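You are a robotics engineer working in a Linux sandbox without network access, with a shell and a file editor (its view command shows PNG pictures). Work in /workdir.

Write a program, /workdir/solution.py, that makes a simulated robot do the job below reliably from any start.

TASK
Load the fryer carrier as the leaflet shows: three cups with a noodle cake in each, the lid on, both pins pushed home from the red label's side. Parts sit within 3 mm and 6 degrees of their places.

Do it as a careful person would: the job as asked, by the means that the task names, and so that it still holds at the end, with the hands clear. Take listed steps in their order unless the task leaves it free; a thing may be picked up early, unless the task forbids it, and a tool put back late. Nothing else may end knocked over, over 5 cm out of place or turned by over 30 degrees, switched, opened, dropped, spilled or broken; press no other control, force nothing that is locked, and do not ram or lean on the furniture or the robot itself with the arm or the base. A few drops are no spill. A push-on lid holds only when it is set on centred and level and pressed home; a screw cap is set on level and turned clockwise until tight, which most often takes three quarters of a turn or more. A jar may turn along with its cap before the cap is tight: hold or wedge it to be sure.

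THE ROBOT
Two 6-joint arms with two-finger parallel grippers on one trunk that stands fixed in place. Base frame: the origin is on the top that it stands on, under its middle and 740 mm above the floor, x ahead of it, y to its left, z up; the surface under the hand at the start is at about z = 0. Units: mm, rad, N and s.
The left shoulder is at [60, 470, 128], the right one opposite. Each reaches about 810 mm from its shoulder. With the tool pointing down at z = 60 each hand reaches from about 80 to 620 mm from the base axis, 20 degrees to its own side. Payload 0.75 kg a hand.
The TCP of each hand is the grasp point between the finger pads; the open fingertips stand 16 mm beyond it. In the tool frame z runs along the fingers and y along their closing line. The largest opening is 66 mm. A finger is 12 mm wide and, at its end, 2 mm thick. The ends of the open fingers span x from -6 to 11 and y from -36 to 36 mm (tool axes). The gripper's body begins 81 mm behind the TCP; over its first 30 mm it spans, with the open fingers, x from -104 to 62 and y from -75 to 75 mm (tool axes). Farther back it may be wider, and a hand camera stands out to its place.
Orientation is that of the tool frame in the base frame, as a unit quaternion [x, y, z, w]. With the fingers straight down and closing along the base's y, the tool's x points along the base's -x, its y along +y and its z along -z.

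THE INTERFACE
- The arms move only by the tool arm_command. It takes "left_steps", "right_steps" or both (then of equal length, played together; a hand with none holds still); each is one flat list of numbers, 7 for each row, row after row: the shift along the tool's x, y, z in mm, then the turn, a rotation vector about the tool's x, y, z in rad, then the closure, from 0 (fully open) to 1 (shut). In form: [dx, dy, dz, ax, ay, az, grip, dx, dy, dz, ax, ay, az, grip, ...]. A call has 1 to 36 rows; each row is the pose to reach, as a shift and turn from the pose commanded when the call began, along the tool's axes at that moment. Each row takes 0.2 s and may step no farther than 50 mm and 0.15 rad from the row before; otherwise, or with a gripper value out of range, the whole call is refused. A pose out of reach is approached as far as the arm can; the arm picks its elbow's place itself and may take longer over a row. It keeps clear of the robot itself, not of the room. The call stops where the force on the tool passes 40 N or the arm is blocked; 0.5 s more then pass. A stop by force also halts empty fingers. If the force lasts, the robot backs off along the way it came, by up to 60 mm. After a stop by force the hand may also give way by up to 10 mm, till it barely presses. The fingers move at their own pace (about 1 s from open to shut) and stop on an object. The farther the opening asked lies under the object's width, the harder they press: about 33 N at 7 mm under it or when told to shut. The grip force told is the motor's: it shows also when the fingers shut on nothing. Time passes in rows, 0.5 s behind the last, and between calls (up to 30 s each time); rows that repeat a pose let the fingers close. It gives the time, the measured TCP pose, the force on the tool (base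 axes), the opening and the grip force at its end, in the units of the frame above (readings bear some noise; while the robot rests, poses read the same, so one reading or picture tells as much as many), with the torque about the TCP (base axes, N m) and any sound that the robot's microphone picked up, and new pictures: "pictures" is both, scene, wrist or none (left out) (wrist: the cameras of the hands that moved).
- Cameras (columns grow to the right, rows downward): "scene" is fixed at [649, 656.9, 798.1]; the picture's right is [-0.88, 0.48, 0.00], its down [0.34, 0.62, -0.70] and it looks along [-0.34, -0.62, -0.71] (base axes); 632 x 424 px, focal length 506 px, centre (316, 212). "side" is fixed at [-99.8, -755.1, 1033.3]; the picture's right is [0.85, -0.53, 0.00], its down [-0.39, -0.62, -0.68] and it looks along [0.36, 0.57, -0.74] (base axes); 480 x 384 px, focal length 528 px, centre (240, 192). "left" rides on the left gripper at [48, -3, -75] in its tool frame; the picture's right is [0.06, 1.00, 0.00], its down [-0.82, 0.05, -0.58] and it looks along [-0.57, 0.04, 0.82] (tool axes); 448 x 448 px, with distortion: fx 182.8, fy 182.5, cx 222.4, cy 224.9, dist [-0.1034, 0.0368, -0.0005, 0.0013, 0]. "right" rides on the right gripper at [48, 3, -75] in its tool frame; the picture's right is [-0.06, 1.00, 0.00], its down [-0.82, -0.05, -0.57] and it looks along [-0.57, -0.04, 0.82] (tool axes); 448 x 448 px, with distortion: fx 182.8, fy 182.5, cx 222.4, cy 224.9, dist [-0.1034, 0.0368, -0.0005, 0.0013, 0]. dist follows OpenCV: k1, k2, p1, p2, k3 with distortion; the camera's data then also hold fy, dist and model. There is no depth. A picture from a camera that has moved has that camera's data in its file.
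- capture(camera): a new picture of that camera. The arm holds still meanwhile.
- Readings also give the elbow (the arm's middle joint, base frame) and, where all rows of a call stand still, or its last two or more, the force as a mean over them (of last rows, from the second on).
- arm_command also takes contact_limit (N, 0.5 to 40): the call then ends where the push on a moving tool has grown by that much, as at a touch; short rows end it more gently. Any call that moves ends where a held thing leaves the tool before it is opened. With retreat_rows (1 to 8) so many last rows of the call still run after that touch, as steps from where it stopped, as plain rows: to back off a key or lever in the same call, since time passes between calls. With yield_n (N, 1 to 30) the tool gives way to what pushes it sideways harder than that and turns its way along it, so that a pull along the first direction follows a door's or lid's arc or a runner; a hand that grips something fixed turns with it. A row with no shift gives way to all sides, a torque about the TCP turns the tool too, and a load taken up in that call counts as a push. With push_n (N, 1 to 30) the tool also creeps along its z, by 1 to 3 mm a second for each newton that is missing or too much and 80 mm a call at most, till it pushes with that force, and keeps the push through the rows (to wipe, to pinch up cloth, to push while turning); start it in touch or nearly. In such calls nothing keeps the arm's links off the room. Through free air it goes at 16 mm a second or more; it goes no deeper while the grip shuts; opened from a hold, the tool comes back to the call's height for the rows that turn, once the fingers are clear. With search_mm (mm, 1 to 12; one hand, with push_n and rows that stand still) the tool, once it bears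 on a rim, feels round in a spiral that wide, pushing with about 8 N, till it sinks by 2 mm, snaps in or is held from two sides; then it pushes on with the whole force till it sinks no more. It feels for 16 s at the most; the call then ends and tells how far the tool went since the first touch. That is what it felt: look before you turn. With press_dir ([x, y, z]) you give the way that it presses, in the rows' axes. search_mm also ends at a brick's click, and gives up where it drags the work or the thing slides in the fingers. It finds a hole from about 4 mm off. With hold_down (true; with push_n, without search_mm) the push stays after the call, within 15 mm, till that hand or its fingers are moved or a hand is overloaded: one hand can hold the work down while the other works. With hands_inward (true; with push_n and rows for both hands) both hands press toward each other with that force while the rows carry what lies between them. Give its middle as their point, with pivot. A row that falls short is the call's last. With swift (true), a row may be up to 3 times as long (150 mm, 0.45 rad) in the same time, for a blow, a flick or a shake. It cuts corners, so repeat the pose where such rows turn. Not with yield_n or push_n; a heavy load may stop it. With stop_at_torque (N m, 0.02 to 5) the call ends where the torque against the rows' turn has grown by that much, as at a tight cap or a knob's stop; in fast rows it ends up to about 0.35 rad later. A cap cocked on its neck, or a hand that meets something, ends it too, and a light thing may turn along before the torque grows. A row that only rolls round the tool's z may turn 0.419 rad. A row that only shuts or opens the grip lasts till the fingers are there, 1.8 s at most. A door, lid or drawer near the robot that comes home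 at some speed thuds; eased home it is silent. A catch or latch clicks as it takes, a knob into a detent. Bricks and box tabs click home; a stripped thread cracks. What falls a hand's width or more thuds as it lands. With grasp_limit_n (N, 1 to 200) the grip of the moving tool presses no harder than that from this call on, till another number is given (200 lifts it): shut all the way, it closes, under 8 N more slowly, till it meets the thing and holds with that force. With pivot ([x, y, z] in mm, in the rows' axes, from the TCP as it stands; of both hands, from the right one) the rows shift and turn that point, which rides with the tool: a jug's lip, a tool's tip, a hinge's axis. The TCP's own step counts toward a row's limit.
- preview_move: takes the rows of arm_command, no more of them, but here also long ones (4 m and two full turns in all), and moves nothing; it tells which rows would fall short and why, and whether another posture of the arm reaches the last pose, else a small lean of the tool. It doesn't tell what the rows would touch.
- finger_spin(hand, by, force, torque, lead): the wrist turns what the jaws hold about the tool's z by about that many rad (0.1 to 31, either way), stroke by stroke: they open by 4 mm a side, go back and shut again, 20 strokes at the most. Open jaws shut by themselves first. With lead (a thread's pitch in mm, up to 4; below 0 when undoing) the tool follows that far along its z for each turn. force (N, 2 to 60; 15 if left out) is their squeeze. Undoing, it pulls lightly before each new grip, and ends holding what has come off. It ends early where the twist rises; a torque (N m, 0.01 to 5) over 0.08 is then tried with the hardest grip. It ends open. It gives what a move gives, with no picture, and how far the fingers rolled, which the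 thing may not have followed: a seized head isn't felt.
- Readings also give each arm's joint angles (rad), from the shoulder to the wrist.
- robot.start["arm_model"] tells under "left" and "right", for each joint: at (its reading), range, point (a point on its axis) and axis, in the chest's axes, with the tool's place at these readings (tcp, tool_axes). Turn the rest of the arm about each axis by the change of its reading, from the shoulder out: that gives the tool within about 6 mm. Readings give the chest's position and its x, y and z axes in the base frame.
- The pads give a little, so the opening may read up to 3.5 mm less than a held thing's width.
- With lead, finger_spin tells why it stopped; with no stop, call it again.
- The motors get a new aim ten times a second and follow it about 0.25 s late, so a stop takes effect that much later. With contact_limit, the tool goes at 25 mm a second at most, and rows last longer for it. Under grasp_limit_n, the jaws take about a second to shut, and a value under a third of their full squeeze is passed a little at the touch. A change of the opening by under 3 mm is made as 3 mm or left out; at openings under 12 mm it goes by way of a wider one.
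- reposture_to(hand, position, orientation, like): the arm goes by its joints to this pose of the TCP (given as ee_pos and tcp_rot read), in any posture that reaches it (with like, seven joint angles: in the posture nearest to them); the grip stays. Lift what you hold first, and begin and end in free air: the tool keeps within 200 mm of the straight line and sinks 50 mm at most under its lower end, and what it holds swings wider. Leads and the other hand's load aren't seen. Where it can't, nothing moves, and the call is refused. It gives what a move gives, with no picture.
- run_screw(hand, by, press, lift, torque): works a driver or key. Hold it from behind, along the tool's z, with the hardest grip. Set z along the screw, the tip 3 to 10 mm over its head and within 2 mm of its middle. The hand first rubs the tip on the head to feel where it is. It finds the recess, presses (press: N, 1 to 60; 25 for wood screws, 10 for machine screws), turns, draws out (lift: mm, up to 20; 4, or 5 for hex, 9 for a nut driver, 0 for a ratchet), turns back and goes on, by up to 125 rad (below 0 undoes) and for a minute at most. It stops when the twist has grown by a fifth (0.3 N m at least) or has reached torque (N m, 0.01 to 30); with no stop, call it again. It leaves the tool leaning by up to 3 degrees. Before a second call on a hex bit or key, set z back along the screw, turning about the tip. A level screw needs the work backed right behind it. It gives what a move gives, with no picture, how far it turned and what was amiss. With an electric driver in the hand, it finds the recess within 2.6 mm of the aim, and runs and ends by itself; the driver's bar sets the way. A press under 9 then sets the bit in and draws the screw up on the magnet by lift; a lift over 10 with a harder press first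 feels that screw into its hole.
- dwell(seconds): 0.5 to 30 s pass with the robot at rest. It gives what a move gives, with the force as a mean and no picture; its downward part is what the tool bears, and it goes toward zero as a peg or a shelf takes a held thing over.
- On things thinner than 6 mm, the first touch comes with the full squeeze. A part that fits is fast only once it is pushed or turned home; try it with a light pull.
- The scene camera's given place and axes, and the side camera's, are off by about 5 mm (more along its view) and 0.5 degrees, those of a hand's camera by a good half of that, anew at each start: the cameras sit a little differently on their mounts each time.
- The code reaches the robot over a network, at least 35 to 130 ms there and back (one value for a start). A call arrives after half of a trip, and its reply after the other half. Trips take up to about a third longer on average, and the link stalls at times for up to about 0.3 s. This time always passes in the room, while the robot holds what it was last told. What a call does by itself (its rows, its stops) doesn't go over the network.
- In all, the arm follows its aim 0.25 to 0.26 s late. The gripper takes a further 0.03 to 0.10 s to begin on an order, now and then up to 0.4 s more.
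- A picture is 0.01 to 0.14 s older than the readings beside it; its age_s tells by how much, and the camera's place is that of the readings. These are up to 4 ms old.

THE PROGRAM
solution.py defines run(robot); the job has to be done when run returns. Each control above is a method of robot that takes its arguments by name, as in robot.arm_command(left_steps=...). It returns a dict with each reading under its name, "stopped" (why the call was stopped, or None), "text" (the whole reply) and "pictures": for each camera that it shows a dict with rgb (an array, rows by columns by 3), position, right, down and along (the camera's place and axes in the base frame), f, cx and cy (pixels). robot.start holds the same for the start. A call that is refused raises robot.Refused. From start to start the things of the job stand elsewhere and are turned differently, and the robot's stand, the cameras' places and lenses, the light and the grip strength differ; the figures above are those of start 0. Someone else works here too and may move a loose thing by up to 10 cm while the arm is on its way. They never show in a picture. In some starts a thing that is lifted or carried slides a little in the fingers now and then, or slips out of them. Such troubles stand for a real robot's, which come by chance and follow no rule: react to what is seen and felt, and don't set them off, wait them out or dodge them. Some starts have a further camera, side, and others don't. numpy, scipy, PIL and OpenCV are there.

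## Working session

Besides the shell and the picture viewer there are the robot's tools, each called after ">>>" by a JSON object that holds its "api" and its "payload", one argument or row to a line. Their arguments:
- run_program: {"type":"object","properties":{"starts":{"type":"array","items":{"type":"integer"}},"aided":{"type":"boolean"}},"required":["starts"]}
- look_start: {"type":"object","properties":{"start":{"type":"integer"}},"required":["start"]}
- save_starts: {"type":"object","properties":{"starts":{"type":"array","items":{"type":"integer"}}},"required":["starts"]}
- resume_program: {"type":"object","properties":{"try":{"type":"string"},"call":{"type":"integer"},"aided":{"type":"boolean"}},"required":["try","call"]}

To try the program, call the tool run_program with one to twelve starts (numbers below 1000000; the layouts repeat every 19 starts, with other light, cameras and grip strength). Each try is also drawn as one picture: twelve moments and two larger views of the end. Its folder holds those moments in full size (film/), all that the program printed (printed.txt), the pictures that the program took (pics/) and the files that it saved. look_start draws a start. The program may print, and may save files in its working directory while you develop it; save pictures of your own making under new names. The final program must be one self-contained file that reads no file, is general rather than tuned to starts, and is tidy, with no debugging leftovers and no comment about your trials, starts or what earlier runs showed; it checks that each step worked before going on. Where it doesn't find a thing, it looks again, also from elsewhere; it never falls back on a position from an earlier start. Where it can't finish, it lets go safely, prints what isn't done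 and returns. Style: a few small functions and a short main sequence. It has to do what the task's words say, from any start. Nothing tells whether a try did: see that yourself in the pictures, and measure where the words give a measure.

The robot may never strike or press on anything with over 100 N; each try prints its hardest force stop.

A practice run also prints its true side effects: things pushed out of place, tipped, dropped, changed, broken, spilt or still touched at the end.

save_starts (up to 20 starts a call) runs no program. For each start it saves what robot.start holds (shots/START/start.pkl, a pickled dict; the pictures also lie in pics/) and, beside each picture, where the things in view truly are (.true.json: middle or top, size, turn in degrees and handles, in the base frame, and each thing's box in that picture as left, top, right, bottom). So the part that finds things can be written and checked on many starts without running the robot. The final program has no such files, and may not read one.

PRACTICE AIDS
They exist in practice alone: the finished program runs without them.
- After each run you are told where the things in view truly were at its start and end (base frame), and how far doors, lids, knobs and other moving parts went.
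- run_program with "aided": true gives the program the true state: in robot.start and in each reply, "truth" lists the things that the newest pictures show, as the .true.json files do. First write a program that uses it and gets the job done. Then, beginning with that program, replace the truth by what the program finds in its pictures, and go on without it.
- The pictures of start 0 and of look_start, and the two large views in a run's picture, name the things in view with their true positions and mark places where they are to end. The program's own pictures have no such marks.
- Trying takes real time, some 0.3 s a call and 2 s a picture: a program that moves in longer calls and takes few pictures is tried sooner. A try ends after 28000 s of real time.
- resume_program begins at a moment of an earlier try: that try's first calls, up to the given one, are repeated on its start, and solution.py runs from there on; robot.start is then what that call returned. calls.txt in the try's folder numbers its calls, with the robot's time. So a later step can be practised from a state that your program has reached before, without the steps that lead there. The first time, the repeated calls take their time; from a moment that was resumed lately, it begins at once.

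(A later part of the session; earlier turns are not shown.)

```bash
cd /workdir && wc -l src/*.py && cat src/p0_geometry.py src/p1_shapes.py
```

```text
   90 src/p0_geometry.py
  219 src/p1_shapes.py
  205 src/p2_view.py
   78 src/p3_belief.py
  187 src/p4_arm.py
  171 src/p5_cell.py
  177 src/p6_search.py
  281 src/p7_moves.py
  489 src/p8_job.py
 1897 total
"""Load the fryer carrier: three cups, a cake in each, the lid, both pins.

Every part is a wire model that is fitted to the edges in the pictures. The fits feed one
Kalman filter, which holds the parts' places and the errors of the arms and their cameras.
Units are mm and rad; poses are 4 x 4 matrices.
"""
import collections
import contextlib
import copy
import functools
import itertools

import cv2
import numpy as np
from numpy.linalg import inv, norm
from scipy.ndimage import maximum_filter
from scipy.spatial.distance import cdist
from scipy.spatial.transform import Rotation

RANDOM = np.random.default_rng(0)


class Setback(Exception):
    """A step did not work out."""


def cheapest(options):
    """The option with the lowest cost, which is its first item."""
    return min(options, key=lambda option: option[0], default=(np.inf, None))


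# ---------------------------------------------------------------- poses

def frame(shift=(0, 0, 0), turn=(0, 0, 0)):
    pose = np.eye(4)
    pose[:3, :3] = cv2.Rodrigues(np.array(turn, float))[0]
    pose[:3, 3] = shift
    return pose


def flat(x, y, z=0, yaw=0):
    return frame((x, y, z), (0, 0, yaw))


def twist(step):
    return frame(step[:3], step[3:])


def turn_of(pose):
    return Rotation.from_matrix(pose[:3, :3]).as_rotvec()


def step_of(pose):
    return np.r_[pose[:3, 3], turn_of(pose)]


def gap_between(pose, start):
    """Shift and turn from start to pose, in the outer frame's axes."""
    return np.r_[pose[:3, 3] - start[:3, 3], turn_of(pose @ inv(start))]


def carry(pose, points):
    return np.asarray(points) @ pose[:3, :3].T + pose[:3, 3]


def raised(pose, height):
    return flat(0, 0, height) @ pose


def yaw_of(pose):
    return np.arctan2(pose[1, 0], pose[0, 0])


def spread(shift, degrees):
    """Covariance of a pose that is unsure by so many mm and degrees along and about each axis."""
    return np.diag(np.r_[np.broadcast_to(shift, 3), np.radians(np.broadcast_to(degrees, 3))] ** 2)


def moved_spread(pose, cov):
    """A covariance of steps in a thing's own frame, as one of steps in the outer frame."""
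    turn = pose[:3, :3]
    change = np.block([[turn, np.cross(pose[:3, 3], turn.T).T], [np.zeros((3, 3)), turn]])
    return change @ cov @ change.T


def hand_down(point, yaw, pitch=0):
    """Fingers down at a point, the camera looking along yaw, the tips swung forward by pitch."""
    return flat(*point, yaw) @ frame(turn=(0, np.pi - pitch, 0))


# ---------------------------------------------------------------- shapes
# An outline is an array of short strokes: the middle of each, then its direction times its length.

WELLS, POSTS = (-68, 0, 68), (-112, 112)
FLOOR, DECK, POST_TOP, HOLE = 7.6, 23, 79.4, 67.5
CUP_HEIGHT, CAKE_HEIGHT, PIN_HEAD, PIN_TIP, DISH_FLOOR = 46, 36, 12, 46, 4
CAKE_SEAT, RIM, SHANK = FLOOR + 3.5, FLOOR + CUP_HEIGHT, PIN_TIP - PIN_HEAD
FINGER = np.array([(15.4, 20.9, -23.4), (8.4, 0.27, 16.1), (-1.55, 0.07, 15.4), (-27, 7.1, -53.9)])


def path(corners, stroke=3.0):
    parts = []
    for a, b in itertools.pairwise(np.array(corners, float)):
        count = max(1, round(norm(b - a) / stroke))
        middles = a + np.outer((np.arange(count) + 0.5) / count, b - a)
        parts.append(np.c_[middles, np.tile((b - a) / count, (count, 1))])
    return np.vstack(parts)


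def rectangle(x, y, z, half_x, half_y, stroke=3.0):
    signs = ((1, 1), (1, -1), (-1, -1), (-1, 1), (1, 1))
    return path([(x + a * half_x, y + b * half_y, z) for a, b in signs], stroke)


def circle(centre, radius, axis=(0, 0, 1), count=56):
    u = np.cross(axis, (0, 1, 0)) / norm(axis)
    v = np.cross(axis, u) / norm(axis)
    angle = np.arange(count)[:, None] * 2 * np.pi / count
    return np.c_[centre + radius * (np.cos(angle) * u + np.sin(angle) * v),
                 2 * np.pi * radius / count * (np.cos(angle) * v - np.sin(angle) * u)]


def flanks(a, b, radius, eye, end_radius=None):
    """The two lines that bound a rod as seen from eye."""
    a, b = np.array(a, float), np.array(b, float)
    axis = (b - a) / norm(b - a)
    toward = eye - a - axis * ((eye - a) @ axis)
    cos = min(radius / norm(toward), 0.99)
    toward /= norm(toward)
    sides = [cos * toward + s * np.sqrt(1 - cos ** 2) * np.cross(axis, toward) for s in (-1, 1)]
    return np.vstack([path([a + radius * s, b + (end_radius or radius) * s], 2.5) for s in sides])


def rod(a, b, radius, eye):
    parts = [flanks(a, b, radius, eye)]
    for end, outward in ((a, np.subtract(a, b)), (b, np.subtract(b, a))):
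        rim = circle(np.array(end), radius, outward, round(2 * radius))
        sight = eye - rim[:, :3]
        parts.append(rim[(sight @ outward > 0) | ((sight * (rim[:, :3] - end)).sum(1) > 0)])
    return np.vstack(parts)


def block(x, y, half_x, half_y, low, high):
    return (x - half_x, y - half_y, low), (x + half_x, y + half_y, high)


def drum(radius, low, high, x=0, y=0):
    return [block(x, y, radius * np.cos(a), radius * np.sin(a), low, high) for a in (0.3, 0.62, 0.95, 1.27)]


def hidden(points, eye, blocks, margin):
    """Which points have one of the blocks, grown by margin, between them and the eye."""
    blocks = np.array(blocks, float)[:, :, None]
    sight = eye - points + 1e-9
    a, b = (blocks[:, 0] - margin - points) / sight, (blocks[:, 1] + margin - points) / sight
    enter, leave = np.minimum(a, b).max(2), np.maximum(a, b).min(2)
    return ((leave > np.maximum(enter, 0)) & (enter < 1)).any(0)


def distance_to(points, blocks, axes=3):
    """How far each point lies from the nearest block; with two axes, as seen from above."""
    points, blocks = points[:, :axes], np.array(blocks, float)[:, :, None, :axes]
    beyond = np.maximum(blocks[:, 0] - points, points - blocks[:, 1])
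    return (norm(np.maximum(beyond, 0), axis=2) + np.minimum(beyond.max(2), 0)).min(0)


def corners_of(blocks, spacing=35):
    grids = [itertools.product(*[np.linspace(a, b, int((b - a) / spacing) + 2) for a, b in zip(*one)])
             for one in blocks]
    return np.array([point for grid in grids for point in grid])


def unhidden(outline, eye, blocks):
    return outline[~hidden(outline[:, :3], eye, blocks, -0.15)]


CARRIER_BODY = [block(0, 0, 42, 130, FLOOR - 3, FLOOR), block(0, 0, 42, 104.2, FLOOR, DECK),
                *[block(0, y, 8, 8, FLOOR, POST_TOP - 4.2) for y in POSTS],
                *[block(0, y, 5.1, 5.1, FLOOR, POST_TOP) for y in POSTS]]
CARRIER_HANDLE = [block(80, 0, 38, 42, 10, 35), block(133, 0, 22, 12, 27, 67), block(170, 0, 20, 12, 48, 86)]
KNOB = [block(0, 0, 7.7, 28.7, 4, 31)]
HAND_BODY = corners_of([((-104, -75, -111), (62, 75, -81)), ((30, -22, -95), (70, 22, -65))], 22)
HAND = [block(0, 0, 12, 25, -20, 16), block(0, 0, 28, 45, -81, -20), block(0, 0, 65, 75, -220, -81)]


def carrier_outline(eye):
    """x runs from the label's side to the handle, y along the wells."""
    plate = rectangle(0, 0, FLOOR, 42, 130)
    parts = [plate[abs(plate[:, 1]) > 104], rectangle(0, 0, DECK, 42, 104.2),
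             rod((116.4, 0, 38), (183.3, 0, 75.7), 12.1, eye)]
    parts += [circle(np.array((0, y, DECK)), 28.6) for y in WELLS]
    for y in POSTS:
        side = np.sign(y)
        parts += [rectangle(0, y, POST_TOP, 5.1, 5.1, 2), rectangle(0, y, POST_TOP - 4.2, 8, 8, 2),
                  flanks((42, 40 * side, 13), (73.5, 40 * side, 13), 2, eye),
                  flanks((73.5, 40 * side, 13), (116.4, 12 * side, 38), 2, eye)]
        for x in (-8, 8):
            parts.append(circle(np.array((x, y, HOLE)), 3.3, (1, 0, 0), 14))
            parts += [path([(x, y + d, FLOOR), (x, y + d, POST_TOP - 4.2)]) for d in (-8, 8)]
    return unhidden(np.vstack(parts), eye, CARRIER_BODY)


def facing(ring, eye):
    return (ring[:, :2] * (eye[:2] - ring[:, :2])).sum(1) > 0


def cup_outline(eye):
    rim, foot = circle(np.array((0, 0, CUP_HEIGHT)), 28.1), circle(np.array((0, 0, 1.5)), 27.3)
    parts = [rim[facing(rim, eye) | (eye[2] > CUP_HEIGHT)], foot[facing(foot, eye) | (eye[2] < 0)]]
    if eye[2] > CUP_HEIGHT + 5:
        floor = circle(np.array((0, 0, 3.5)), 24.8)
        through_top = floor[:, :2] + (eye[:2] - floor[:, :2]) * (CUP_HEIGHT - 3.5) / (eye[2] - 3.5)
        parts += [circle(np.array((0, 0, CUP_HEIGHT)), 25.8), floor[norm(through_top, axis=1) < 24.5]]
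    if norm(eye[:2]) > 35:
        parts.append(flanks((0, 0, 3), (0, 0, 42), 28.1, eye))
    return np.vstack(parts)


def cake_outline(eye):
    """Only what bounds the cake against its ground: it has no sharp edges of its own."""
    top, foot = circle(np.array((0, 0, 32)), 23), circle(np.array((0, 0, 2.5)), 21)
    near = facing(top, eye)
    sides = [flanks((0, 0, 2.5), (0, 0, 32), 21, eye, 23)] if near.any() else []
    return np.vstack([top[near != (eye[2] > 32)], foot[near != (eye[2] < 2.5)], *sides])


def lid_outline(eye):
    """y runs along the lid."""
    parts = [rectangle(0, 0, 4, 31.9, 129), rectangle(0, 0, 4, 24.6, 93.8), rectangle(0, 0, 31, 7.7, 28.7, 2),
             rectangle(0, 0, 5.5, 7.7, 28.7, 2), *[rectangle(0, y, 4, 9, 9, 2) for y in POSTS]]
    parts += [path([(x, y, 5.5), (x, y, 31)]) for x in (-7.7, 7.7) for y in (-28.7, 28.7)]
    return unhidden(np.vstack(parts), eye, KNOB)


def pin_outline(eye):
    """x runs from the middle of the eight-sided head to the tip."""
    angle = np.pi / 8 + np.arange(9) * np.pi / 4
    corner = 9.6 * np.c_[0 * angle, np.cos(angle), np.sin(angle)]
    shown = ((eye - corner[:8]) * (corner[:8] + corner[1:])).sum(1) > 0
    half = np.array((PIN_HEAD - 0.3, 0, 0))
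    shank = np.vstack([flanks(half, (PIN_TIP - 5, 0, 0), 2.7, eye),
                       flanks((PIN_TIP - 5, 0, 0), (PIN_TIP, 0, 0), 2.7, eye, 0.8),
                       path([(PIN_TIP, -0.8, 0), (PIN_TIP, 0.8, 0)])])
    parts = [unhidden(shank, eye, [block(0, 0, PIN_HEAD, 8, -8, 8)])]
    for k in range(8):
        if shown[k] or shown[k - 1]:
            parts.append(path([corner[k] - half, corner[k] + half], 2.5))
        parts += [path(corner[k:k + 2] + s * half, 2.5) for s in (-1, 1) if shown[k] != (s * eye[0] > PIN_HEAD)]
    return np.vstack(parts)


def dish_outline(eye):
    return rectangle(0, 0, 16, 124, 94, 6)


def leaflet_outline(eye):
    return path([(-96, -210, 0), (-96, 210, 0), (39, 210, 265), (39, -210, 265), (-96, -210, 0)], 8)


def finger_outline(gap):
    ridge, tip, heel, root = FINGER
    one = path([0.6 * ridge + 0.4 * tip, tip, heel, 0.15 * heel + 0.85 * root], 1.5) + (0, gap / 2, 0, 0, 0, 0)
    return np.vstack([one, one * (1, -1, 1, 1, -1, 1)])


@functools.cache
def hand_points(gap):
    """Points on the outside of the gripper, in its tool frame."""
    ridge, tip, heel, root = FINGER
    rims = path([(27, 30, -50), ridge, (11, 2.5, 16), (-6, 2.5, 16), (-12, 20, -23), (-27, 30, -54)], 8)
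    one = np.vstack([rims, path([(25, 7, -45), tip, heel, root], 8)])[:, :3] + (0, gap / 2, 0)
    return np.vstack([one, one * (1, -1, 1), HAND_BODY])


class Kind:
    """A sort of thing. It looks the same at so many turns round its upright; mark is a point of its colour."""

    def __init__(self, name, outline, blocks, turns, mark=(0, 0, 0), colour=None, rest=0.0):
        self.name, self.outline, self.blocks, self.turns = name, outline, blocks, turns
        self.mark, self.colour, self.rest = np.array(mark, float), colour, rest
        self.layer = "yellow" if outline is cake_outline else "plain"
        self.points = corners_of(blocks)
        self.radius = norm(self.points, axis=1).max()

    def resting(self, tilt=0.0):
        """Its pose on the table; a round thing may be tilted onto its side or its top."""
        if not tilt:
            return flat(0, 0, self.rest)
        half, radius = self.points[:, 2].max() / 2, norm(self.points[:, :2], axis=1).max()
        return frame((0, 0, radius if tilt == LYING else half), (0, tilt, 0)) @ flat(0, 0, -half)

    def yaws(self, tilt, spacing):
        """Turns round the upright in which it looks different."""
        turns = 1 if tilt == LYING else self.turns
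        return np.arange(0, 2 * np.pi / turns, spacing) if turns < ROUND else [0]


ROUND, LYING = 24, np.pi / 2
CARRIER = Kind("carrier", carrier_outline, CARRIER_BODY + CARRIER_HANDLE, 1, (150, 0, 57), "red")
CUP = Kind("cup", cup_outline, drum(28, 0, CUP_HEIGHT), ROUND, (0, 0, 23))
CAKE = Kind("cake", cake_outline, drum(22.5, 0, CAKE_HEIGHT), ROUND, (0, 0, 18), "yellow")
LID = Kind("lid", lid_outline, KNOB + [block(0, 0, 32, 129, 0, 4)], 2, (0, 0, 22), "red")
PIN = Kind("pin", pin_outline, [block(0, 0, PIN_HEAD, 9, -9, 9), block(29, 0, 17, 2.7, -2.7, 2.7)], 1,
           colour="yellow", rest=9)
DISH = Kind("dish", dish_outline, [block(0, 0, 125, 95, 0, 3), *[block(x, 0, 3, 95, 0, 16) for x in (-122, 122)],
                                   *[block(0, y, 125, 3, 0, 16) for y in (-92, 92)]], 2)
LEAFLET = Kind("leaflet", leaflet_outline,
               [block(z / 3.9, 0, 96 - z / 3.9, 210, z, z + 27) for z in range(0, 260, 27)], 1)
```

```bash
cd /workdir && cat src/p2_view.py src/p3_belief.py
```

```text
# ---------------------------------------------------------------- pictures

GOOD = 0.5


def given_pose(picture):
    pose = np.eye(4)
    pose[:3] = np.array([picture[key] for key in ("right", "down", "along", "position")]).T
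    return twist(step_of(pose))


def white_balance(picture):
    """Gains that turn the table, the greenest of what a camera sees on its plane, into a set grey."""
    view = View(picture)
    points = carry(inv(view.given), [(x, y, 0) for x in range(100, 550, 10) for y in range(-450, 450, 10)])
    cells = view.cells(points[view.shows(points)])
    greenness = -view.lab()[cells][:, 1]
    return 165 / np.median(picture["rgb"][cells][greenness >= np.percentile(greenness, 60)], axis=0)


def score_of(support, lengths, slopes):
    """The share of an outline that lies on edges; less where hardly any edge stops it from sliding some way."""
    share = support @ lengths / lengths.sum()
    held, whole = (slopes.T * lengths * support) @ slopes, (slopes.T * lengths) @ slopes
    slack = 0.002 * np.trace(whole) * np.eye(3)
    return min(share, np.linalg.eigvals(inv(whole + slack) @ (held + share * slack)).real.min() + 0.27)


class View:
    """One picture, and fits of outlines to its edges. Poses here are in the camera's frame."""

    def __init__(self, picture, arm=None, gains=1.0, hands=()):
        self.picture, self.arm, self.hands, self.given = picture, arm, hands, given_pose(picture)
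        self.size = np.array(picture["rgb"].shape[1::-1])
        self.gains = gains / max(np.max(gains), 1)
        self.joints = arm.joints if arm else None
        self.masked = self.finger_mask() if arm else np.zeros(self.size[::-1], bool)

    def camera(self, state=None):
        return self.arm.tool(self.joints, state) @ self.arm.mount(state) if self.arm else self.given

    def project(self, points):
        lens = self.picture
        depth = np.maximum(points[..., 2], 1)
        x, y = points[..., 0] / depth, points[..., 1] / depth
        k1, k2, p1, p2 = (float(k) for k in lens.get("dist", np.zeros(5))[:4])
        r = np.minimum(x * x + y * y, 6)
        bulge = 1 + k1 * r + k2 * r * r
        u = lens["f"] * (x * bulge + 2 * p1 * x * y + p2 * (r + 2 * x * x)) + lens["cx"]
        v = lens.get("fy", lens["f"]) * (y * bulge + 2 * p2 * x * y + p1 * (r + 2 * y * y)) + lens["cy"]
        return np.stack([u, v], -1)

    def cells(self, points):
        """Rows and columns of the points' pixels; what is outside lands on the border."""
        pixel = np.clip(self.project(points) + 0.5, 0, self.size - 1).astype(int)
        return pixel[..., 1], pixel[..., 0]

    def shows(self, points):
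        pixel = self.project(points)
        inside = (points[..., 2] > 15) & (pixel > 3).all(-1) & (pixel < self.size - 4).all(-1)
        return inside & ~self.masked[self.cells(points)]

    def finger_mask(self):
        mask = np.zeros(self.size[::-1], np.uint8)
        mask[340:] = 1
        ridge, tip, heel, root = FINGER
        blade = [tip, heel, root, (10, 40, -65), 1.4 * ridge - 0.4 * tip, tip]
        knuckle = [root, (26, 7, -42), (26, 30, -42), (28, 33, -52), (25, 50, -65), root]
        for corners, side in itertools.product((blade, knuckle), (-1, 1)):
            points = (path(corners)[:, :3] + (0, self.arm.gap / 2, 0)) * (1, side, 1)
            pixels = self.project(carry(inv(self.arm.mount()), points))
            cv2.fillPoly(mask, [np.clip(pixels, -2000, 2000).astype(np.int32)], 1)
        return cv2.dilate(mask, np.ones((9, 9), np.uint8)) > 0

    def lab(self, gains=1.0):
        return cv2.cvtColor(np.float32(self.picture["rgb"] / 255 * gains), cv2.COLOR_RGB2Lab)

    def colour(self, name):
        """From 0 to 1: how yellow, as noodles and brass are, or how red each pixel is."""
        light, a, b = cv2.split(cv2.GaussianBlur(self.lab(self.gains), (0, 0), 0.7))
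        strength = b - 0.6 * abs(a - 4) if name == "yellow" else 0.5 * (a - abs(b - 0.5 * a)) - 4
        return np.clip((strength / (light + 25) - 0.025) / 0.17, 0, 1)

    @functools.lru_cache(4)
    def gradients(self, layer):
        if layer == "yellow":
            solid = cv2.morphologyEx(self.colour(layer), cv2.MORPH_CLOSE, np.ones((5, 5), np.uint8))
            image = cv2.GaussianBlur(cv2.merge([solid * 30] * 3), (0, 0), 2)
        else:
            image = cv2.GaussianBlur(self.lab() * np.float32([1, 2, 1.2]), (0, 0), 0.6)
        return [cv2.Sobel(image, cv2.CV_32F, k, 1 - k, scale=1 / 8) for k in (1, 0)]

    @functools.lru_cache(2)
    def edges(self, layer):
        """For each pixel and each of 12 directions: how much an edge runs through it."""
        gx, gy = self.gradients(layer)
        xx, xy, yy = (cv2.GaussianBlur(g.sum(2), (0, 0), 0.7) for g in (gx * gx, gx * gy, gy * gy))
        angle, size = np.arctan2(2 * xy, xx - yy) / 2, np.sqrt(np.hypot(xx - yy, 2 * xy))
        v, u = np.indices(size.shape, np.float32)
        beside = [cv2.remap(size, u + s * np.cos(angle), v + s * np.sin(angle), cv2.INTER_LINEAR) for s in (-1, 1)]
        edge = (size >= np.maximum(*beside)) * (size > 0.7) * ~self.masked * size ** 2 / (size ** 2 + 4)
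        away = angle[..., None] - np.arange(12, dtype=np.float32) * np.pi / 12
        return edge[..., None] * np.exp(5 * np.cos(2 * away) - 5)

    @functools.lru_cache(4)
    def edge_map(self, layer, blur):
        """The same for edges that run nearby, beyond mere clutter."""
        near = np.tanh(cv2.GaussianBlur(self.edges(layer), (0, 0), blur) * 3 * blur)
        near -= 0.7 * near.mean(2, keepdims=True) + 0.1
        near[self.masked] = near[[0, -1]] = near[:, [0, -1]] = 0
        return near

    def strokes(self, pose, outline):
        """The strokes in the picture: points, pixels, normals, lengths, and how a step moves them."""
        points = carry(pose, outline[:, :3])
        pixels = self.project(points)
        along = (self.project(points + 0.05 * outline[:, 3:] @ pose[:3, :3].T) - pixels) / 0.05
        lengths = norm(along, axis=1) + 1e-9
        normals = np.c_[-along[:, 1], along[:, 0]] / lengths[:, None]
        slope = np.stack([((self.project(points + 0.05 * e) - pixels) * normals).sum(1) / 0.05
                          for e in np.eye(3)], 1)
        return points, pixels, normals, np.minimum(lengths, 6), np.c_[slope, np.cross(points, slope)]

    def edges_across(self, layer, pixels, normals, span):
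        """Offsets and strengths of the edges that each normal crosses."""
        offsets = np.arange(-span, span + 0.1, 0.5)
        across = 0
        for aside in (-1.2, 0, 1.2):
            at = (pixels + aside * normals[:, ::-1] * (1, -1))[:, None] + offsets[:, None] * normals[:, None]
            gx, gy = (cv2.remap(g, at.astype(np.float32), None, cv2.INTER_CUBIC) for g in self.gradients(layer))
            across = across + (gx * normals[:, None, :1] + gy * normals[:, None, 1:]) / 3
        size = norm(across, axis=2)
        a, b, c = size[:, :-2], size[:, 1:-1], size[:, 2:]
        peak = (b > a) & (b >= c) & (b > 0.6)
        return offsets[1:-1] + peak * (a - c) / np.minimum(a - 2 * b + c, -1e-6) / 4, peak * b ** 2 / (b ** 2 + 4)

    def rough_poses(self, outline, layer, guess, cov):
        """The best few poses of a random search around the guess."""
        outline = outline[self.shows(carry(guess, outline[:, :3]))]
        if len(outline) < 10:
            return []
        points, _, normals, _, slopes = self.strokes(guess, outline[::1 + len(outline) // 220])
        direction = np.round(np.arctan2(normals[:, 1], normals[:, 0]) / np.pi * 12).astype(int) % 12
        motion, prior = slopes.T @ slopes / len(slopes), inv(cov)

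        def merit(steps, blur):
            turned = points @ Rotation.from_rotvec(steps[:, 3:]).as_matrix().transpose(0, 2, 1)
            cells = self.cells((turned + steps[:, None, :3]).astype(np.float32))
            return self.edge_map(layer, blur)[(*cells, direction)].mean(1) - 0.004 * (steps @ prior * steps).sum(1)

        steps, seeds = RANDOM.multivariate_normal(np.zeros(6), cov, 3000), [np.zeros(6)]
        for step in steps[np.argsort(-merit(steps, 4))[:300]]:
            if len(seeds) < 12 and all((step - seed) @ motion @ (step - seed) > 9 for seed in seeds):
                seeds.append(step)
        seeds = np.array(seeds)
        for blur in (4, 4, 2.5, 2.5, 2.5, 1.5, 1.5, 1.5):
            scatter = np.linalg.cholesky(inv(motion * 8 / blur ** 2 + 4 * prior))
            trials = seeds[:, None] + RANDOM.normal(size=(len(seeds), 50, 6)) @ scatter.T
            trials[:, 0] = seeds
            merits = merit(trials.reshape(-1, 6), blur).reshape(len(seeds), -1)
            seeds = trials[np.arange(len(seeds)), merits.argmax(1)]
        return [twist(seeds[k]) @ guess for k in np.argsort(-merits.max(1))[:3]]

    def polish(self, outline_at, layer, pose, guess, cov):
        fit, prior = Fit(guess), inv(cov)
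        ragged = 2.2 * self.picture["f"] / norm(guess[:3, 3]) if layer == "yellow" else 0
        for blur in np.hypot((2, 1.4, 1, 0.8, 0.8), ragged):
            outline = outline_at(pose)
            outline = outline[self.shows(carry(pose, outline[:, :3]))]
            if len(outline) < 10:
                return Fit(guess)
            _, pixels, normals, lengths, slopes = self.strokes(pose, outline)
            offsets, strengths = self.edges_across(layer, pixels, normals, int(3 * blur + 2))
            step, so_far = np.zeros(6), step_of(pose @ inv(guess))
            for _ in range(6):
                pull = strengths * np.exp(-0.5 * ((offsets - (slopes @ step)[:, None]) / blur) ** 2)
                total = pull.sum(1) + 1e-9
                support = total / (total + 0.25)
                weighed = slopes.T * support * lengths / (20 * blur ** 2)
                fit.information, evidence = weighed @ slopes, weighed @ ((pull * offsets).sum(1) / total)
                step = np.linalg.solve(4 * fit.information + prior, 4 * evidence - prior @ so_far)
            pose = twist(step) @ pose
        so_far = step_of(pose @ inv(guess))
        fit.pose, fit.evidence = pose, evidence - fit.information @ step
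        fit.length, fit.score = lengths.sum(), score_of(support, lengths, slopes[:, :3])
        fit.merit = fit.score - 0.004 * so_far @ prior @ so_far
        return fit

    def fit(self, outline_at, layer, guess, cov):
        """Fit an outline, given as a function of the pose, near a guess of known covariance."""
        starts = [guess] + self.rough_poses(outline_at(guess), layer, guess, cov)
        return max((self.polish(outline_at, layer, pose, guess, cov) for pose in starts), key=lambda f: f.merit)


class Fit:
    """A fitted pose, the share of the outline that lies on edges, and what the edges tell of the pose."""

    def __init__(self, pose):
        self.pose, self.score, self.merit, self.length = pose, 0.0, -1.0, 0.0
        self.information, self.evidence = np.zeros((6, 6)), np.zeros(6)

    def __bool__(self):
        return bool(self.score > GOOD and self.length > 35)


# ---------------------------------------------------------------- what is known

class Belief:
    """A Kalman filter over the errors of the arms and the places of the things."""

    def __init__(self):
        self.state, self.cov = np.zeros(0), np.zeros((0, 0))

    def add(self, mean, deviation):
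        slot = len(self.state) + np.arange(len(mean))
        self.state, self.cov = np.r_[self.state, mean], np.pad(self.cov, (0, len(mean)))
        self.loosen(slot, deviation)
        return slot

    def loosen(self, slot, deviation):
        self.cov[slot, slot] += np.square(deviation)

    def reset(self, slot, mean):
        self.state[slot] = mean
        self.cov[slot] = self.cov[:, slot] = 0

    def slopes(self, seen, slots, state):
        """How the pose that seen(state) predicts moves with the state."""
        back, slopes = inv(seen(state)), np.zeros((6, len(state)))
        for k in slots:
            slopes[:, k] = step_of(seen(state + 1e-3 * (np.arange(len(state)) == k)) @ back) / 1e-3
        return slopes

    def expected_spread(self, seen, slots, noise):
        slopes = self.slopes(seen, slots, self.state)
        return slopes @ self.cov @ slopes.T + noise

    def learn(self, seen, slots, noise, fit):
        state = self.state
        for _ in range(3):
            slopes = self.slopes(seen, slots, state)
            expected = slopes @ self.cov @ slopes.T + noise
            surprise = step_of(fit.pose @ inv(seen(state))) + slopes @ (state - self.state)
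            gain = self.cov @ slopes.T @ inv(fit.information @ expected + np.eye(6))
            state = self.state + gain @ (fit.information @ surprise + fit.evidence)
        cov = self.cov - gain @ fit.information @ slopes @ self.cov
        self.state, self.cov = state, (cov + cov.T) / 2


class Thing:
    """A thing that rests on its own, rides in a hand, or sits in the carrier."""

    def __init__(self, belief, kind):
        self.belief, self.kind = belief, kind
        self.slot = belief.add(np.zeros(3), np.zeros(3))
        self.found, self.holder, self.seat = False, None, None
        self.tilt, self.ground, self.dropped = 0.0, 0.0, False

    def put(self, spot, shift, degrees, tilt=0.0):
        """Take it to rest at a spot, which is a level pose on its ground."""
        self.found, self.holder, self.tilt, self.ground = True, None, tilt, spot[2, 3]
        self.belief.reset(self.slot, (*spot[:2, 3], yaw_of(spot)))
        self.loosen(shift, degrees)

    def loosen(self, shift, degrees):
        self.belief.loosen(self.slot, (shift, shift, np.radians(degrees) * (len(self.kind.yaws(self.tilt, 1)) > 1)))

    def attach(self, holder, seat):
        self.found, self.holder, self.seat = True, holder, seat

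    def lose(self, dropped=False):
        """Forget where it is. A round thing that was dropped may be tipped over."""
        self.found, self.holder = False, None
        self.dropped |= dropped and self.kind.turns == ROUND

    def spot(self, state=None):
        x, y, yaw = (self.belief.state if state is None else state)[self.slot]
        return flat(x, y, self.ground, yaw)

    def pose(self, state=None):
        return self.holder.pose() @ self.seat if self.holder else self.spot(state) @ self.kind.resting(self.tilt)
```

```bash
cd /workdir && cat src/p4_arm.py src/p5_cell.py
```

```text
# ---------------------------------------------------------------- arms

JOINTS = [0, 1, 3, 4, 5, 6]
STRETCH = 585
OPEN = 66.0


class Arm:
    """Kinematics with the learnt errors, and moves that allow for the joints' friction."""

    def __init__(self, cell, side):
        self.cell, self.side, self.belief = cell, side, cell.belief
        model, chest = cell.reply["arm_model"][side], np.array(cell.reply["chest position"])
        self.zero = np.array(model["at"])[JOINTS]
        self.limits = np.array(model["range"])[JOINTS] + (0.1, -0.1)
        self.pivots = np.array(model["point"])[JOINTS] + chest
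        self.axes = np.array([axis / norm(axis) for axis in np.array(model["axis"])[JOINTS]])
        self.rest = frame(model["tcp"] + chest, turn_of(np.array(model["tool_axes"]).T))
        self.shoulder, self.wrist_length = self.pivots[1], norm(self.rest[:3, 3] - self.pivots[4])
        self.given_mount = inv(self.chain(self.joints)[0]) @ given_pose(cell.reply["pictures"][side])
        degrees = np.radians([1, 1.2, 1.2, 3, 3, 3] + [0.35] * 6 + [0.4] * 3)
        self.slot = self.belief.add(np.zeros(21), np.r_[degrees, 3, 3, 3, np.radians([0.3] * 3)])
        self.play, self.opening, self.load, self.bracing = np.zeros(6), OPEN, None, False
        self.grasped, self.setbacks, self.troubled = None, 0, []

    @property
    def joints(self):
        return np.array(self.cell.reply[self.side + "_joint angles"])[JOINTS]

    @property
    def gap(self):
        return self.cell.reply[self.side + "_finger_gap"]

    def chain(self, joints):
        """The ideal arm's tool pose, its Jacobian, and a point on each joint's axis."""
        pose, axes, pivots = np.eye(4), [], []
        for axis, pivot, angle in zip(self.axes, self.pivots, joints - self.zero):
            axes.append(pose[:3, :3] @ axis)
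            pivots.append(carry(pose, pivot))
            joint = frame(turn=axis * angle)
            joint[:3, 3] = pivot - joint[:3, :3] @ pivot
            pose = pose @ joint
        pose = pose @ self.rest
        return pose, np.vstack([np.cross(axes, pose[:3, 3] - pivots).T, np.transpose(axes)]), pivots

    def error(self, joints, state=None):
        """How far the joints truly stand from their readings: offset, scale and sag."""
        learnt = (self.belief.state if state is None else state)[self.slot]
        error = learnt[:6] + learnt[6:12] * (joints - (1, 0.3, 1.3, 0, 1.5, 0.5))
        error[[1, 2, 4]] += learnt[12:15] * np.sin(np.cumsum(joints[[1, 2, 4]]))
        return error

    def tool(self, joints, state=None):
        return self.chain(joints + self.error(joints, state))[0]

    def pose(self):
        return self.tool(self.joints)

    def mount(self, state=None):
        return self.given_mount @ twist((self.belief.state if state is None else state)[self.slot[15:]])

    def hull(self, joints, gap):
        """Spheres around the hand and the forearm: a centre and a radius each."""
        tool, _, pivots = self.chain(joints + self.error(joints))
        hand = carry(tool, hand_points(round(gap)))
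        links = path([pivots[2], pivots[4], carry(tool, (0, 0, -115))], 35)[:, :3]
        return np.vstack([np.c_[hand, np.zeros(len(hand))], np.c_[links, np.full(len(links), 42)]])

    def stretch(self, pose):
        return norm(carry(pose, (0, 0, -self.wrist_length)) - self.shoulder)

    def bearing(self, point):
        return np.arctan2(point[1] - self.shoulder[1], point[0] - self.shoulder[0])

    def lean_into_reach(self, pose):
        """The pose with its fingers swung outward just enough to be reached."""
        bearing = self.bearing(pose[:3, 3])
        axis = np.array((np.sin(bearing), -np.cos(bearing), 0))
        for lean in np.radians(np.arange(0, 60, 0.5)):
            leaning = frame(turn=axis * lean) @ pose
            leaning[:3, 3] = pose[:3, 3]
            if self.stretch(leaning) <= STRETCH:
                return leaning
        return pose

    def solve(self, pose, near=None):
        """Joint readings that bring the tool to the pose, or None."""
        pose = self.lean_into_reach(pose)
        joints = np.array((self.bearing(pose[:3, 3]) * self.axes[0, 2], 0.2, 1.4, 0, 1.5, 0))
        if near is None:
            joints[5] = step_of(inv(self.chain(joints)[0]) @ pose)[5] * np.sign(self.chain(joints)[1][5, 5]) * -1
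        else:
            joints = near + self.error(near)
        for _ in range(25):
            reached, jacobian, _ = self.chain(joints)
            step = np.linalg.solve(jacobian, gap_between(pose, reached))
            joints = joints + step * min(1, 0.4 / (abs(step).max() + 1e-12))
            if abs(step).max() < 1e-4:
                if near is None:
                    joints[5] = (joints[5] + np.pi) % (2 * np.pi) - np.pi
                joints = joints - self.error(joints - self.error(joints))
                return joints if (joints > self.limits[:, 0]).all() and (joints < self.limits[:, 1]).all() else None
        return None

    def softness(self, joints):
        """How far the command lies beyond the joints: by their sag, and either way by their friction."""
        lever = abs(self.chain(joints)[1][2, 1]) / 300
        return np.array([(0, 15 - 17 * lever, 0, 0, -4, 0), (2.2, 6.5 + 7.5 * lever, 8, 2.5, 3.5, 3.5)]) / 1000

    def send(self, rows, **options):
        closure = float(np.clip(1 - self.opening / OPEN, 0, 1))
        numbers = [float(number) for row in rows for number in (*row, closure)]
        self.cell.moved_last = self
        self.cell.reply = self.cell.robot.arm_command(**{self.side + "_steps": numbers}, **options)
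        return self.cell.reply["stopped"]

    def follow(self, course):
        """Run through joint readings, a row each."""
        while course:
            start = before = self.joints
            play, (sag, friction) = self.play, self.softness(start)
            back, rows = inv(self.chain(start + sag + play * friction)[0]), []
            while course and len(rows) < 34 and (not rows or norm(rows[-1][3:]) < 2.4):
                joints, course = course[0], course[1:]
                play, (sag, friction) = np.clip(play + (joints - before) / 0.0012, -1, 1), self.softness(joints)
                target = step_of(back @ self.chain(joints + sag + play * friction)[0])
                last, before = rows[-1] if rows else np.zeros(6), joints
                parts = int(max(norm((target - last)[:3]) / 48, norm((target - last)[3:]) / 0.145)) + 1
                rows += list(np.linspace(last, target, parts + 1)[1:])
            stopped = self.send(rows + rows[-1:])
            moved, short = self.joints - start, (before - self.joints) / friction
            slid = (abs(moved) > 0.0025) & (moved * play > 0)
            self.play = np.clip(play + short * np.where(slid, 0.4, 1), -1, 1)
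            self.belief.loosen(self.slot[:6], np.radians(0.06) * np.sqrt(abs(moved)))
            if stopped:
                self.play = np.zeros(6)
                raise Setback(f"the {self.side} arm {stopped}")

    def line_to(self, pose, pace):
        """The joint readings on the straight way to a pose, pace mm apart; None where it is out of reach."""
        start, course = self.pose(), [self.joints]
        way = gap_between(pose, start)
        count = int(max(norm(way[:3]) / pace, norm(way[3:]) / 0.1)) + 1
        for share in np.arange(1, count + 1) / count:
            between = frame(turn=share * way[3:]) @ start
            between[:3, 3] = start[:3, 3] + share * way[:3]
            course.append(self.solve(between, course[-1]))
            if course[-1] is None:
                return None
        return course[1:]

    def slide(self, pose, pace=12.0):
        course = self.line_to(pose, pace)
        if not course:
            raise Setback("the way is out of reach")
        self.follow(course)

    def settle(self, pose, within, tries=8, point=(0, 0, 0)):
        """Go to the pose until a point of the tool is off by less than within, given along each base axis."""
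        pose = self.lean_into_reach(pose)
        for _ in range(tries):
            miss = carry(pose, point) - carry(self.pose(), point)
            if norm(miss / within) < 1 and norm(gap_between(pose, self.pose())[3:]) < 0.025:
                return True
            self.slide(pose)
        return False

    def rise(self, height, pace=15.0):
        """Go up to a height: straight or, where the arm can't, by its shoulder."""
        pose = raised(self.pose(), height - self.pose()[2, 3])
        for _ in range(3):
            if self.pose()[2, 3] < height - 12:
                by_shoulder = [self.joints - (0, 0.05 * k, 0, 0, 0, 0) for k in range(1, 5)]
                self.follow(self.line_to(pose, pace) or by_shoulder)

    def wiggle(self, radius):
        """Go round a small level circle, keeping whatever push the hand has."""
        pose, angles = self.pose(), np.linspace(0, 2 * np.pi, 10)
        poses = [flat(radius * np.cos(a), radius * np.sin(a)) @ pose for a in angles] + [pose]
        self.follow([joints for pose in poses if (joints := self.solve(pose, self.joints)) is not None])

    def set_fingers(self, opening, force=200):
        self.opening = opening
        if self.send([np.zeros(6)] * 4, grasp_limit_n=force):
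            self.send([np.zeros(6)] * 3)


# ---------------------------------------------------------------- the robot and its table

CRUISE, DRAWN_IN = 165, (-0.45, 2.0, 1.59)


def fit_noise(kind, pose):
    """What a fit may be off by although the outline lies on the edges. A cake's size tells little of its distance."""
    noise = spread(0.3, 0.1) + moved_spread(pose, spread((0.1, 0.1, 0.4), (0.2, 0.2, 0.05)))
    if kind is CAKE:
        sight = np.r_[carry(pose, (0, 0, CAKE_HEIGHT / 2)), 0, 0, 0]
        noise += 0.04 * np.outer(sight, sight) + moved_spread(pose, spread(1.0, (3, 3, 0)))
    if kind in (DISH, LEAFLET):
        noise += moved_spread(pose, spread(4, 1.5))
    return noise


def room_between(spheres, others):
    """The room between two arms' hulls, less a margin."""
    return (cdist(spheres[:, :3], others[:, :3]) - spheres[:, 3:] - others[:, 3]).min() - 15


class Cell:
    """The robot, its latest reply, and the things around it."""

    def __init__(self, robot):
        self.robot, self.reply, self.belief = robot, robot.start, Belief()
        self.arms = [Arm(self, side) for side in ("left", "right")]
        self.fixed_cameras = [name for name in ("scene", "side") if name in robot.start["pictures"]]
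        self.gains = {name: white_balance(picture) for name, picture in robot.start["pictures"].items()}
        self.fixtures = drum(44, 0, 85) + drum(25, 0, 800)
        for arm in self.arms:
            self.fixtures += drum(105, 0, 22, *arm.shoulder[:2]) + drum(70, 0, 90, *arm.shoulder[:2])
        kinds = [CARRIER, LEAFLET, LID, DISH, *[CAKE] * 3, *[CUP] * 3, *[PIN] * 2]
        self.things = [Thing(self.belief, kind) for kind in kinds]
        self.carrier, self.carrier_drawn, self.moved_last = self.things[0], False, self.arms[0]

    def known(self, kind=None):
        return [thing for thing in self.things if thing.found and kind in (None, thing.kind)
                and (thing.holder is not self.carrier or self.carrier.found)]

    def loose(self, kind):
        return [thing for thing in self.known(kind) if not thing.holder]

    def missing(self, kind):
        return [thing for thing in self.things if thing.kind is kind and not thing.found]

    def other(self, arm):
        return self.arms[arm is self.arms[0]]

    def nearest_arm(self, pose):
        return min(self.arms, key=lambda arm: norm(pose[:3, 3] - arm.shoulder))

    def capture(self, camera):
        arm = camera if isinstance(camera, Arm) else None
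        name = arm.side if arm else camera
        hands = [other.pose() for other in self.arms if other is not arm]
        return View(self.robot.capture(camera=name)["pictures"][name], arm, self.gains[name], hands)

    def outline_of(self, thing, view):
        """The thing's outline as a function of its pose in the view, less what other things hide."""
        camera = view.camera()
        others = [(inv(other.pose()) @ camera, other.kind.blocks) for other in self.known()
                  if other is not thing and other.kind is not DISH]
        others += [(inv(hand) @ camera, HAND) for hand in view.hands]

        def outline_at(pose):
            outline = thing.kind.outline(inv(pose)[:3, 3])
            for to_other, blocks in others:
                outline = outline[~hidden(carry(to_other @ pose, outline[:, :3]), to_other[:3, 3], blocks, 1.0)]
            return outline
        return outline_at

    def observe(self, view, thing, shift=4, degrees=2):
        """Fit a loose thing that may have moved by so much, and learn from the fit if it is good."""
        def seen(state):
            return inv(view.camera(state)) @ thing.pose(state)

        slots, guess = np.r_[view.arm.slot, thing.slot], seen(self.belief.state)
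        noise = fit_noise(thing.kind, guess)
        still = self.belief.expected_spread(seen, slots, noise)
        moved = still + moved_spread(inv(view.camera()) @ thing.spot(), spread((shift, shift, 0), (0, 0, degrees)))
        fit = view.fit(self.outline_of(thing, view), thing.kind.layer, guess, moved)
        if fit:
            told = fit.information @ step_of(fit.pose @ inv(guess)) + fit.evidence
            if told @ (inv(inv(moved) + fit.information) - inv(inv(still) + fit.information)) @ told > 10:
                thing.loosen(2 * shift, 2 * degrees)
            self.belief.learn(seen, slots, noise, fit)
        return fit

    def measure(self, view, thing, pose, cov):
        """Fit a thing near a pose in the base frame; returns the fitted pose and the fit."""
        camera = view.camera()
        guess = inv(camera) @ pose
        moved, noise = moved_spread(guess, cov), fit_noise(thing.kind, guess)
        fit = view.fit(self.outline_of(thing, view), thing.kind.layer, guess, moved + noise)
        step = moved @ inv(moved + noise) @ step_of(fit.pose @ inv(guess))
        return camera @ twist(step) @ guess, fit

    def clearance(self, spheres, ignore=(), axes=3):
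        """The least room between some spheres and what stands on the table or sits in the carrier."""
        points, radii = spheres[:, :3], spheres[:, 3]
        rooms = [60, (distance_to(points, self.fixtures, axes) - radii).min()]
        for thing in self.known():
            local = carry(inv(thing.pose()), points)
            near = (norm(local, axis=1) - radii).min() < thing.kind.radius + 60
            if near and thing not in ignore and thing.holder not in self.arms:
                rooms.append((distance_to(local, thing.kind.blocks, axes) - radii).min())
        return min(rooms)

    def room_for(self, kind, pose, ignore=()):
        """The room around a thing's footprint."""
        points = carry(pose, kind.points)
        return self.clearance(np.c_[points, np.zeros(len(points))], ignore, 2)

    def room_on(self, arm, course):
        """The least room that the arm and its load have along a course of joint readings."""
        other, rooms = self.other(arm), []
        for joints in course:
            spheres = arm.hull(joints, arm.gap)
            if arm.load:
                load = carry(arm.tool(joints) @ arm.load.seat, arm.load.kind.points)
                spheres = np.vstack([spheres, np.c_[load, np.zeros(len(load))]])
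            rooms += [self.clearance(spheres), room_between(spheres, other.hull(other.joints, other.gap))]
        return min(rooms)

    def travel(self, arm, pose):
        """Go over the things to a pose high above the table, drawing in as far as the way needs."""
        arm.rise(CRUISE - 10, 25)
        start, goal = arm.joints, arm.solve(pose)
        if goal is None:
            raise Setback("a place is out of reach")
        sweep = abs(goal - start)
        count = int(max(sweep[:3].max() / 0.06, (sweep[5] + sweep[0]) / 0.11, sweep.max() / 0.11)) + 2
        shares = (1 - np.cos(np.arange(1, count + 1) / count * np.pi)) / 2
        enough = min(20, self.room_on(arm, [start, goal]) - 3)
        options = []
        for draw_in in (min(0.3, 0.3 * sweep[0]), 0.5, 0.8, 1):
            course = [start + share * (goal - start) for share in shares]
            for joints, share in zip(course, shares):
                joints[[1, 2, 4]] += draw_in * np.sin(np.pi * share) * (DRAWN_IN - joints[[1, 2, 4]])
            options.append((self.room_on(arm, course[::2]), course))
            if options[-1][0] > enough:
                break
        arm.follow(max(options, key=lambda option: option[0])[1])

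    def park(self, arm):
        pose = hand_down((arm.shoulder[0] + 250, arm.shoulder[1], 230), 0)
        if norm(gap_between(pose, arm.pose())[:3]) > 40:
            self.travel(arm, pose)

    def go_above(self, arm, pose):
        """Bring the arm over a pose, with the other arm out of the way unless it holds the carrier."""
        if not self.other(arm).bracing:
            self.park(self.other(arm))
        self.travel(arm, raised(pose, max(CRUISE - pose[2, 3], 0)))


def find_fingers(cell, arm, view):
    """Learn where the camera sits on the hand from the fingers' outline."""
    def seen(state):
        return inv(arm.mount(state))

    view.masked[:] = False
    outline, noise = finger_outline(arm.gap), spread(0.3, 0.02)
    cov = cell.belief.expected_spread(seen, arm.slot, noise)
    fit = view.fit(lambda pose: outline, "plain", seen(None), cov)
    if fit.score > 0.65:
        cell.belief.learn(seen, arm.slot, noise, fit)
    return fit.score > 0.65
```

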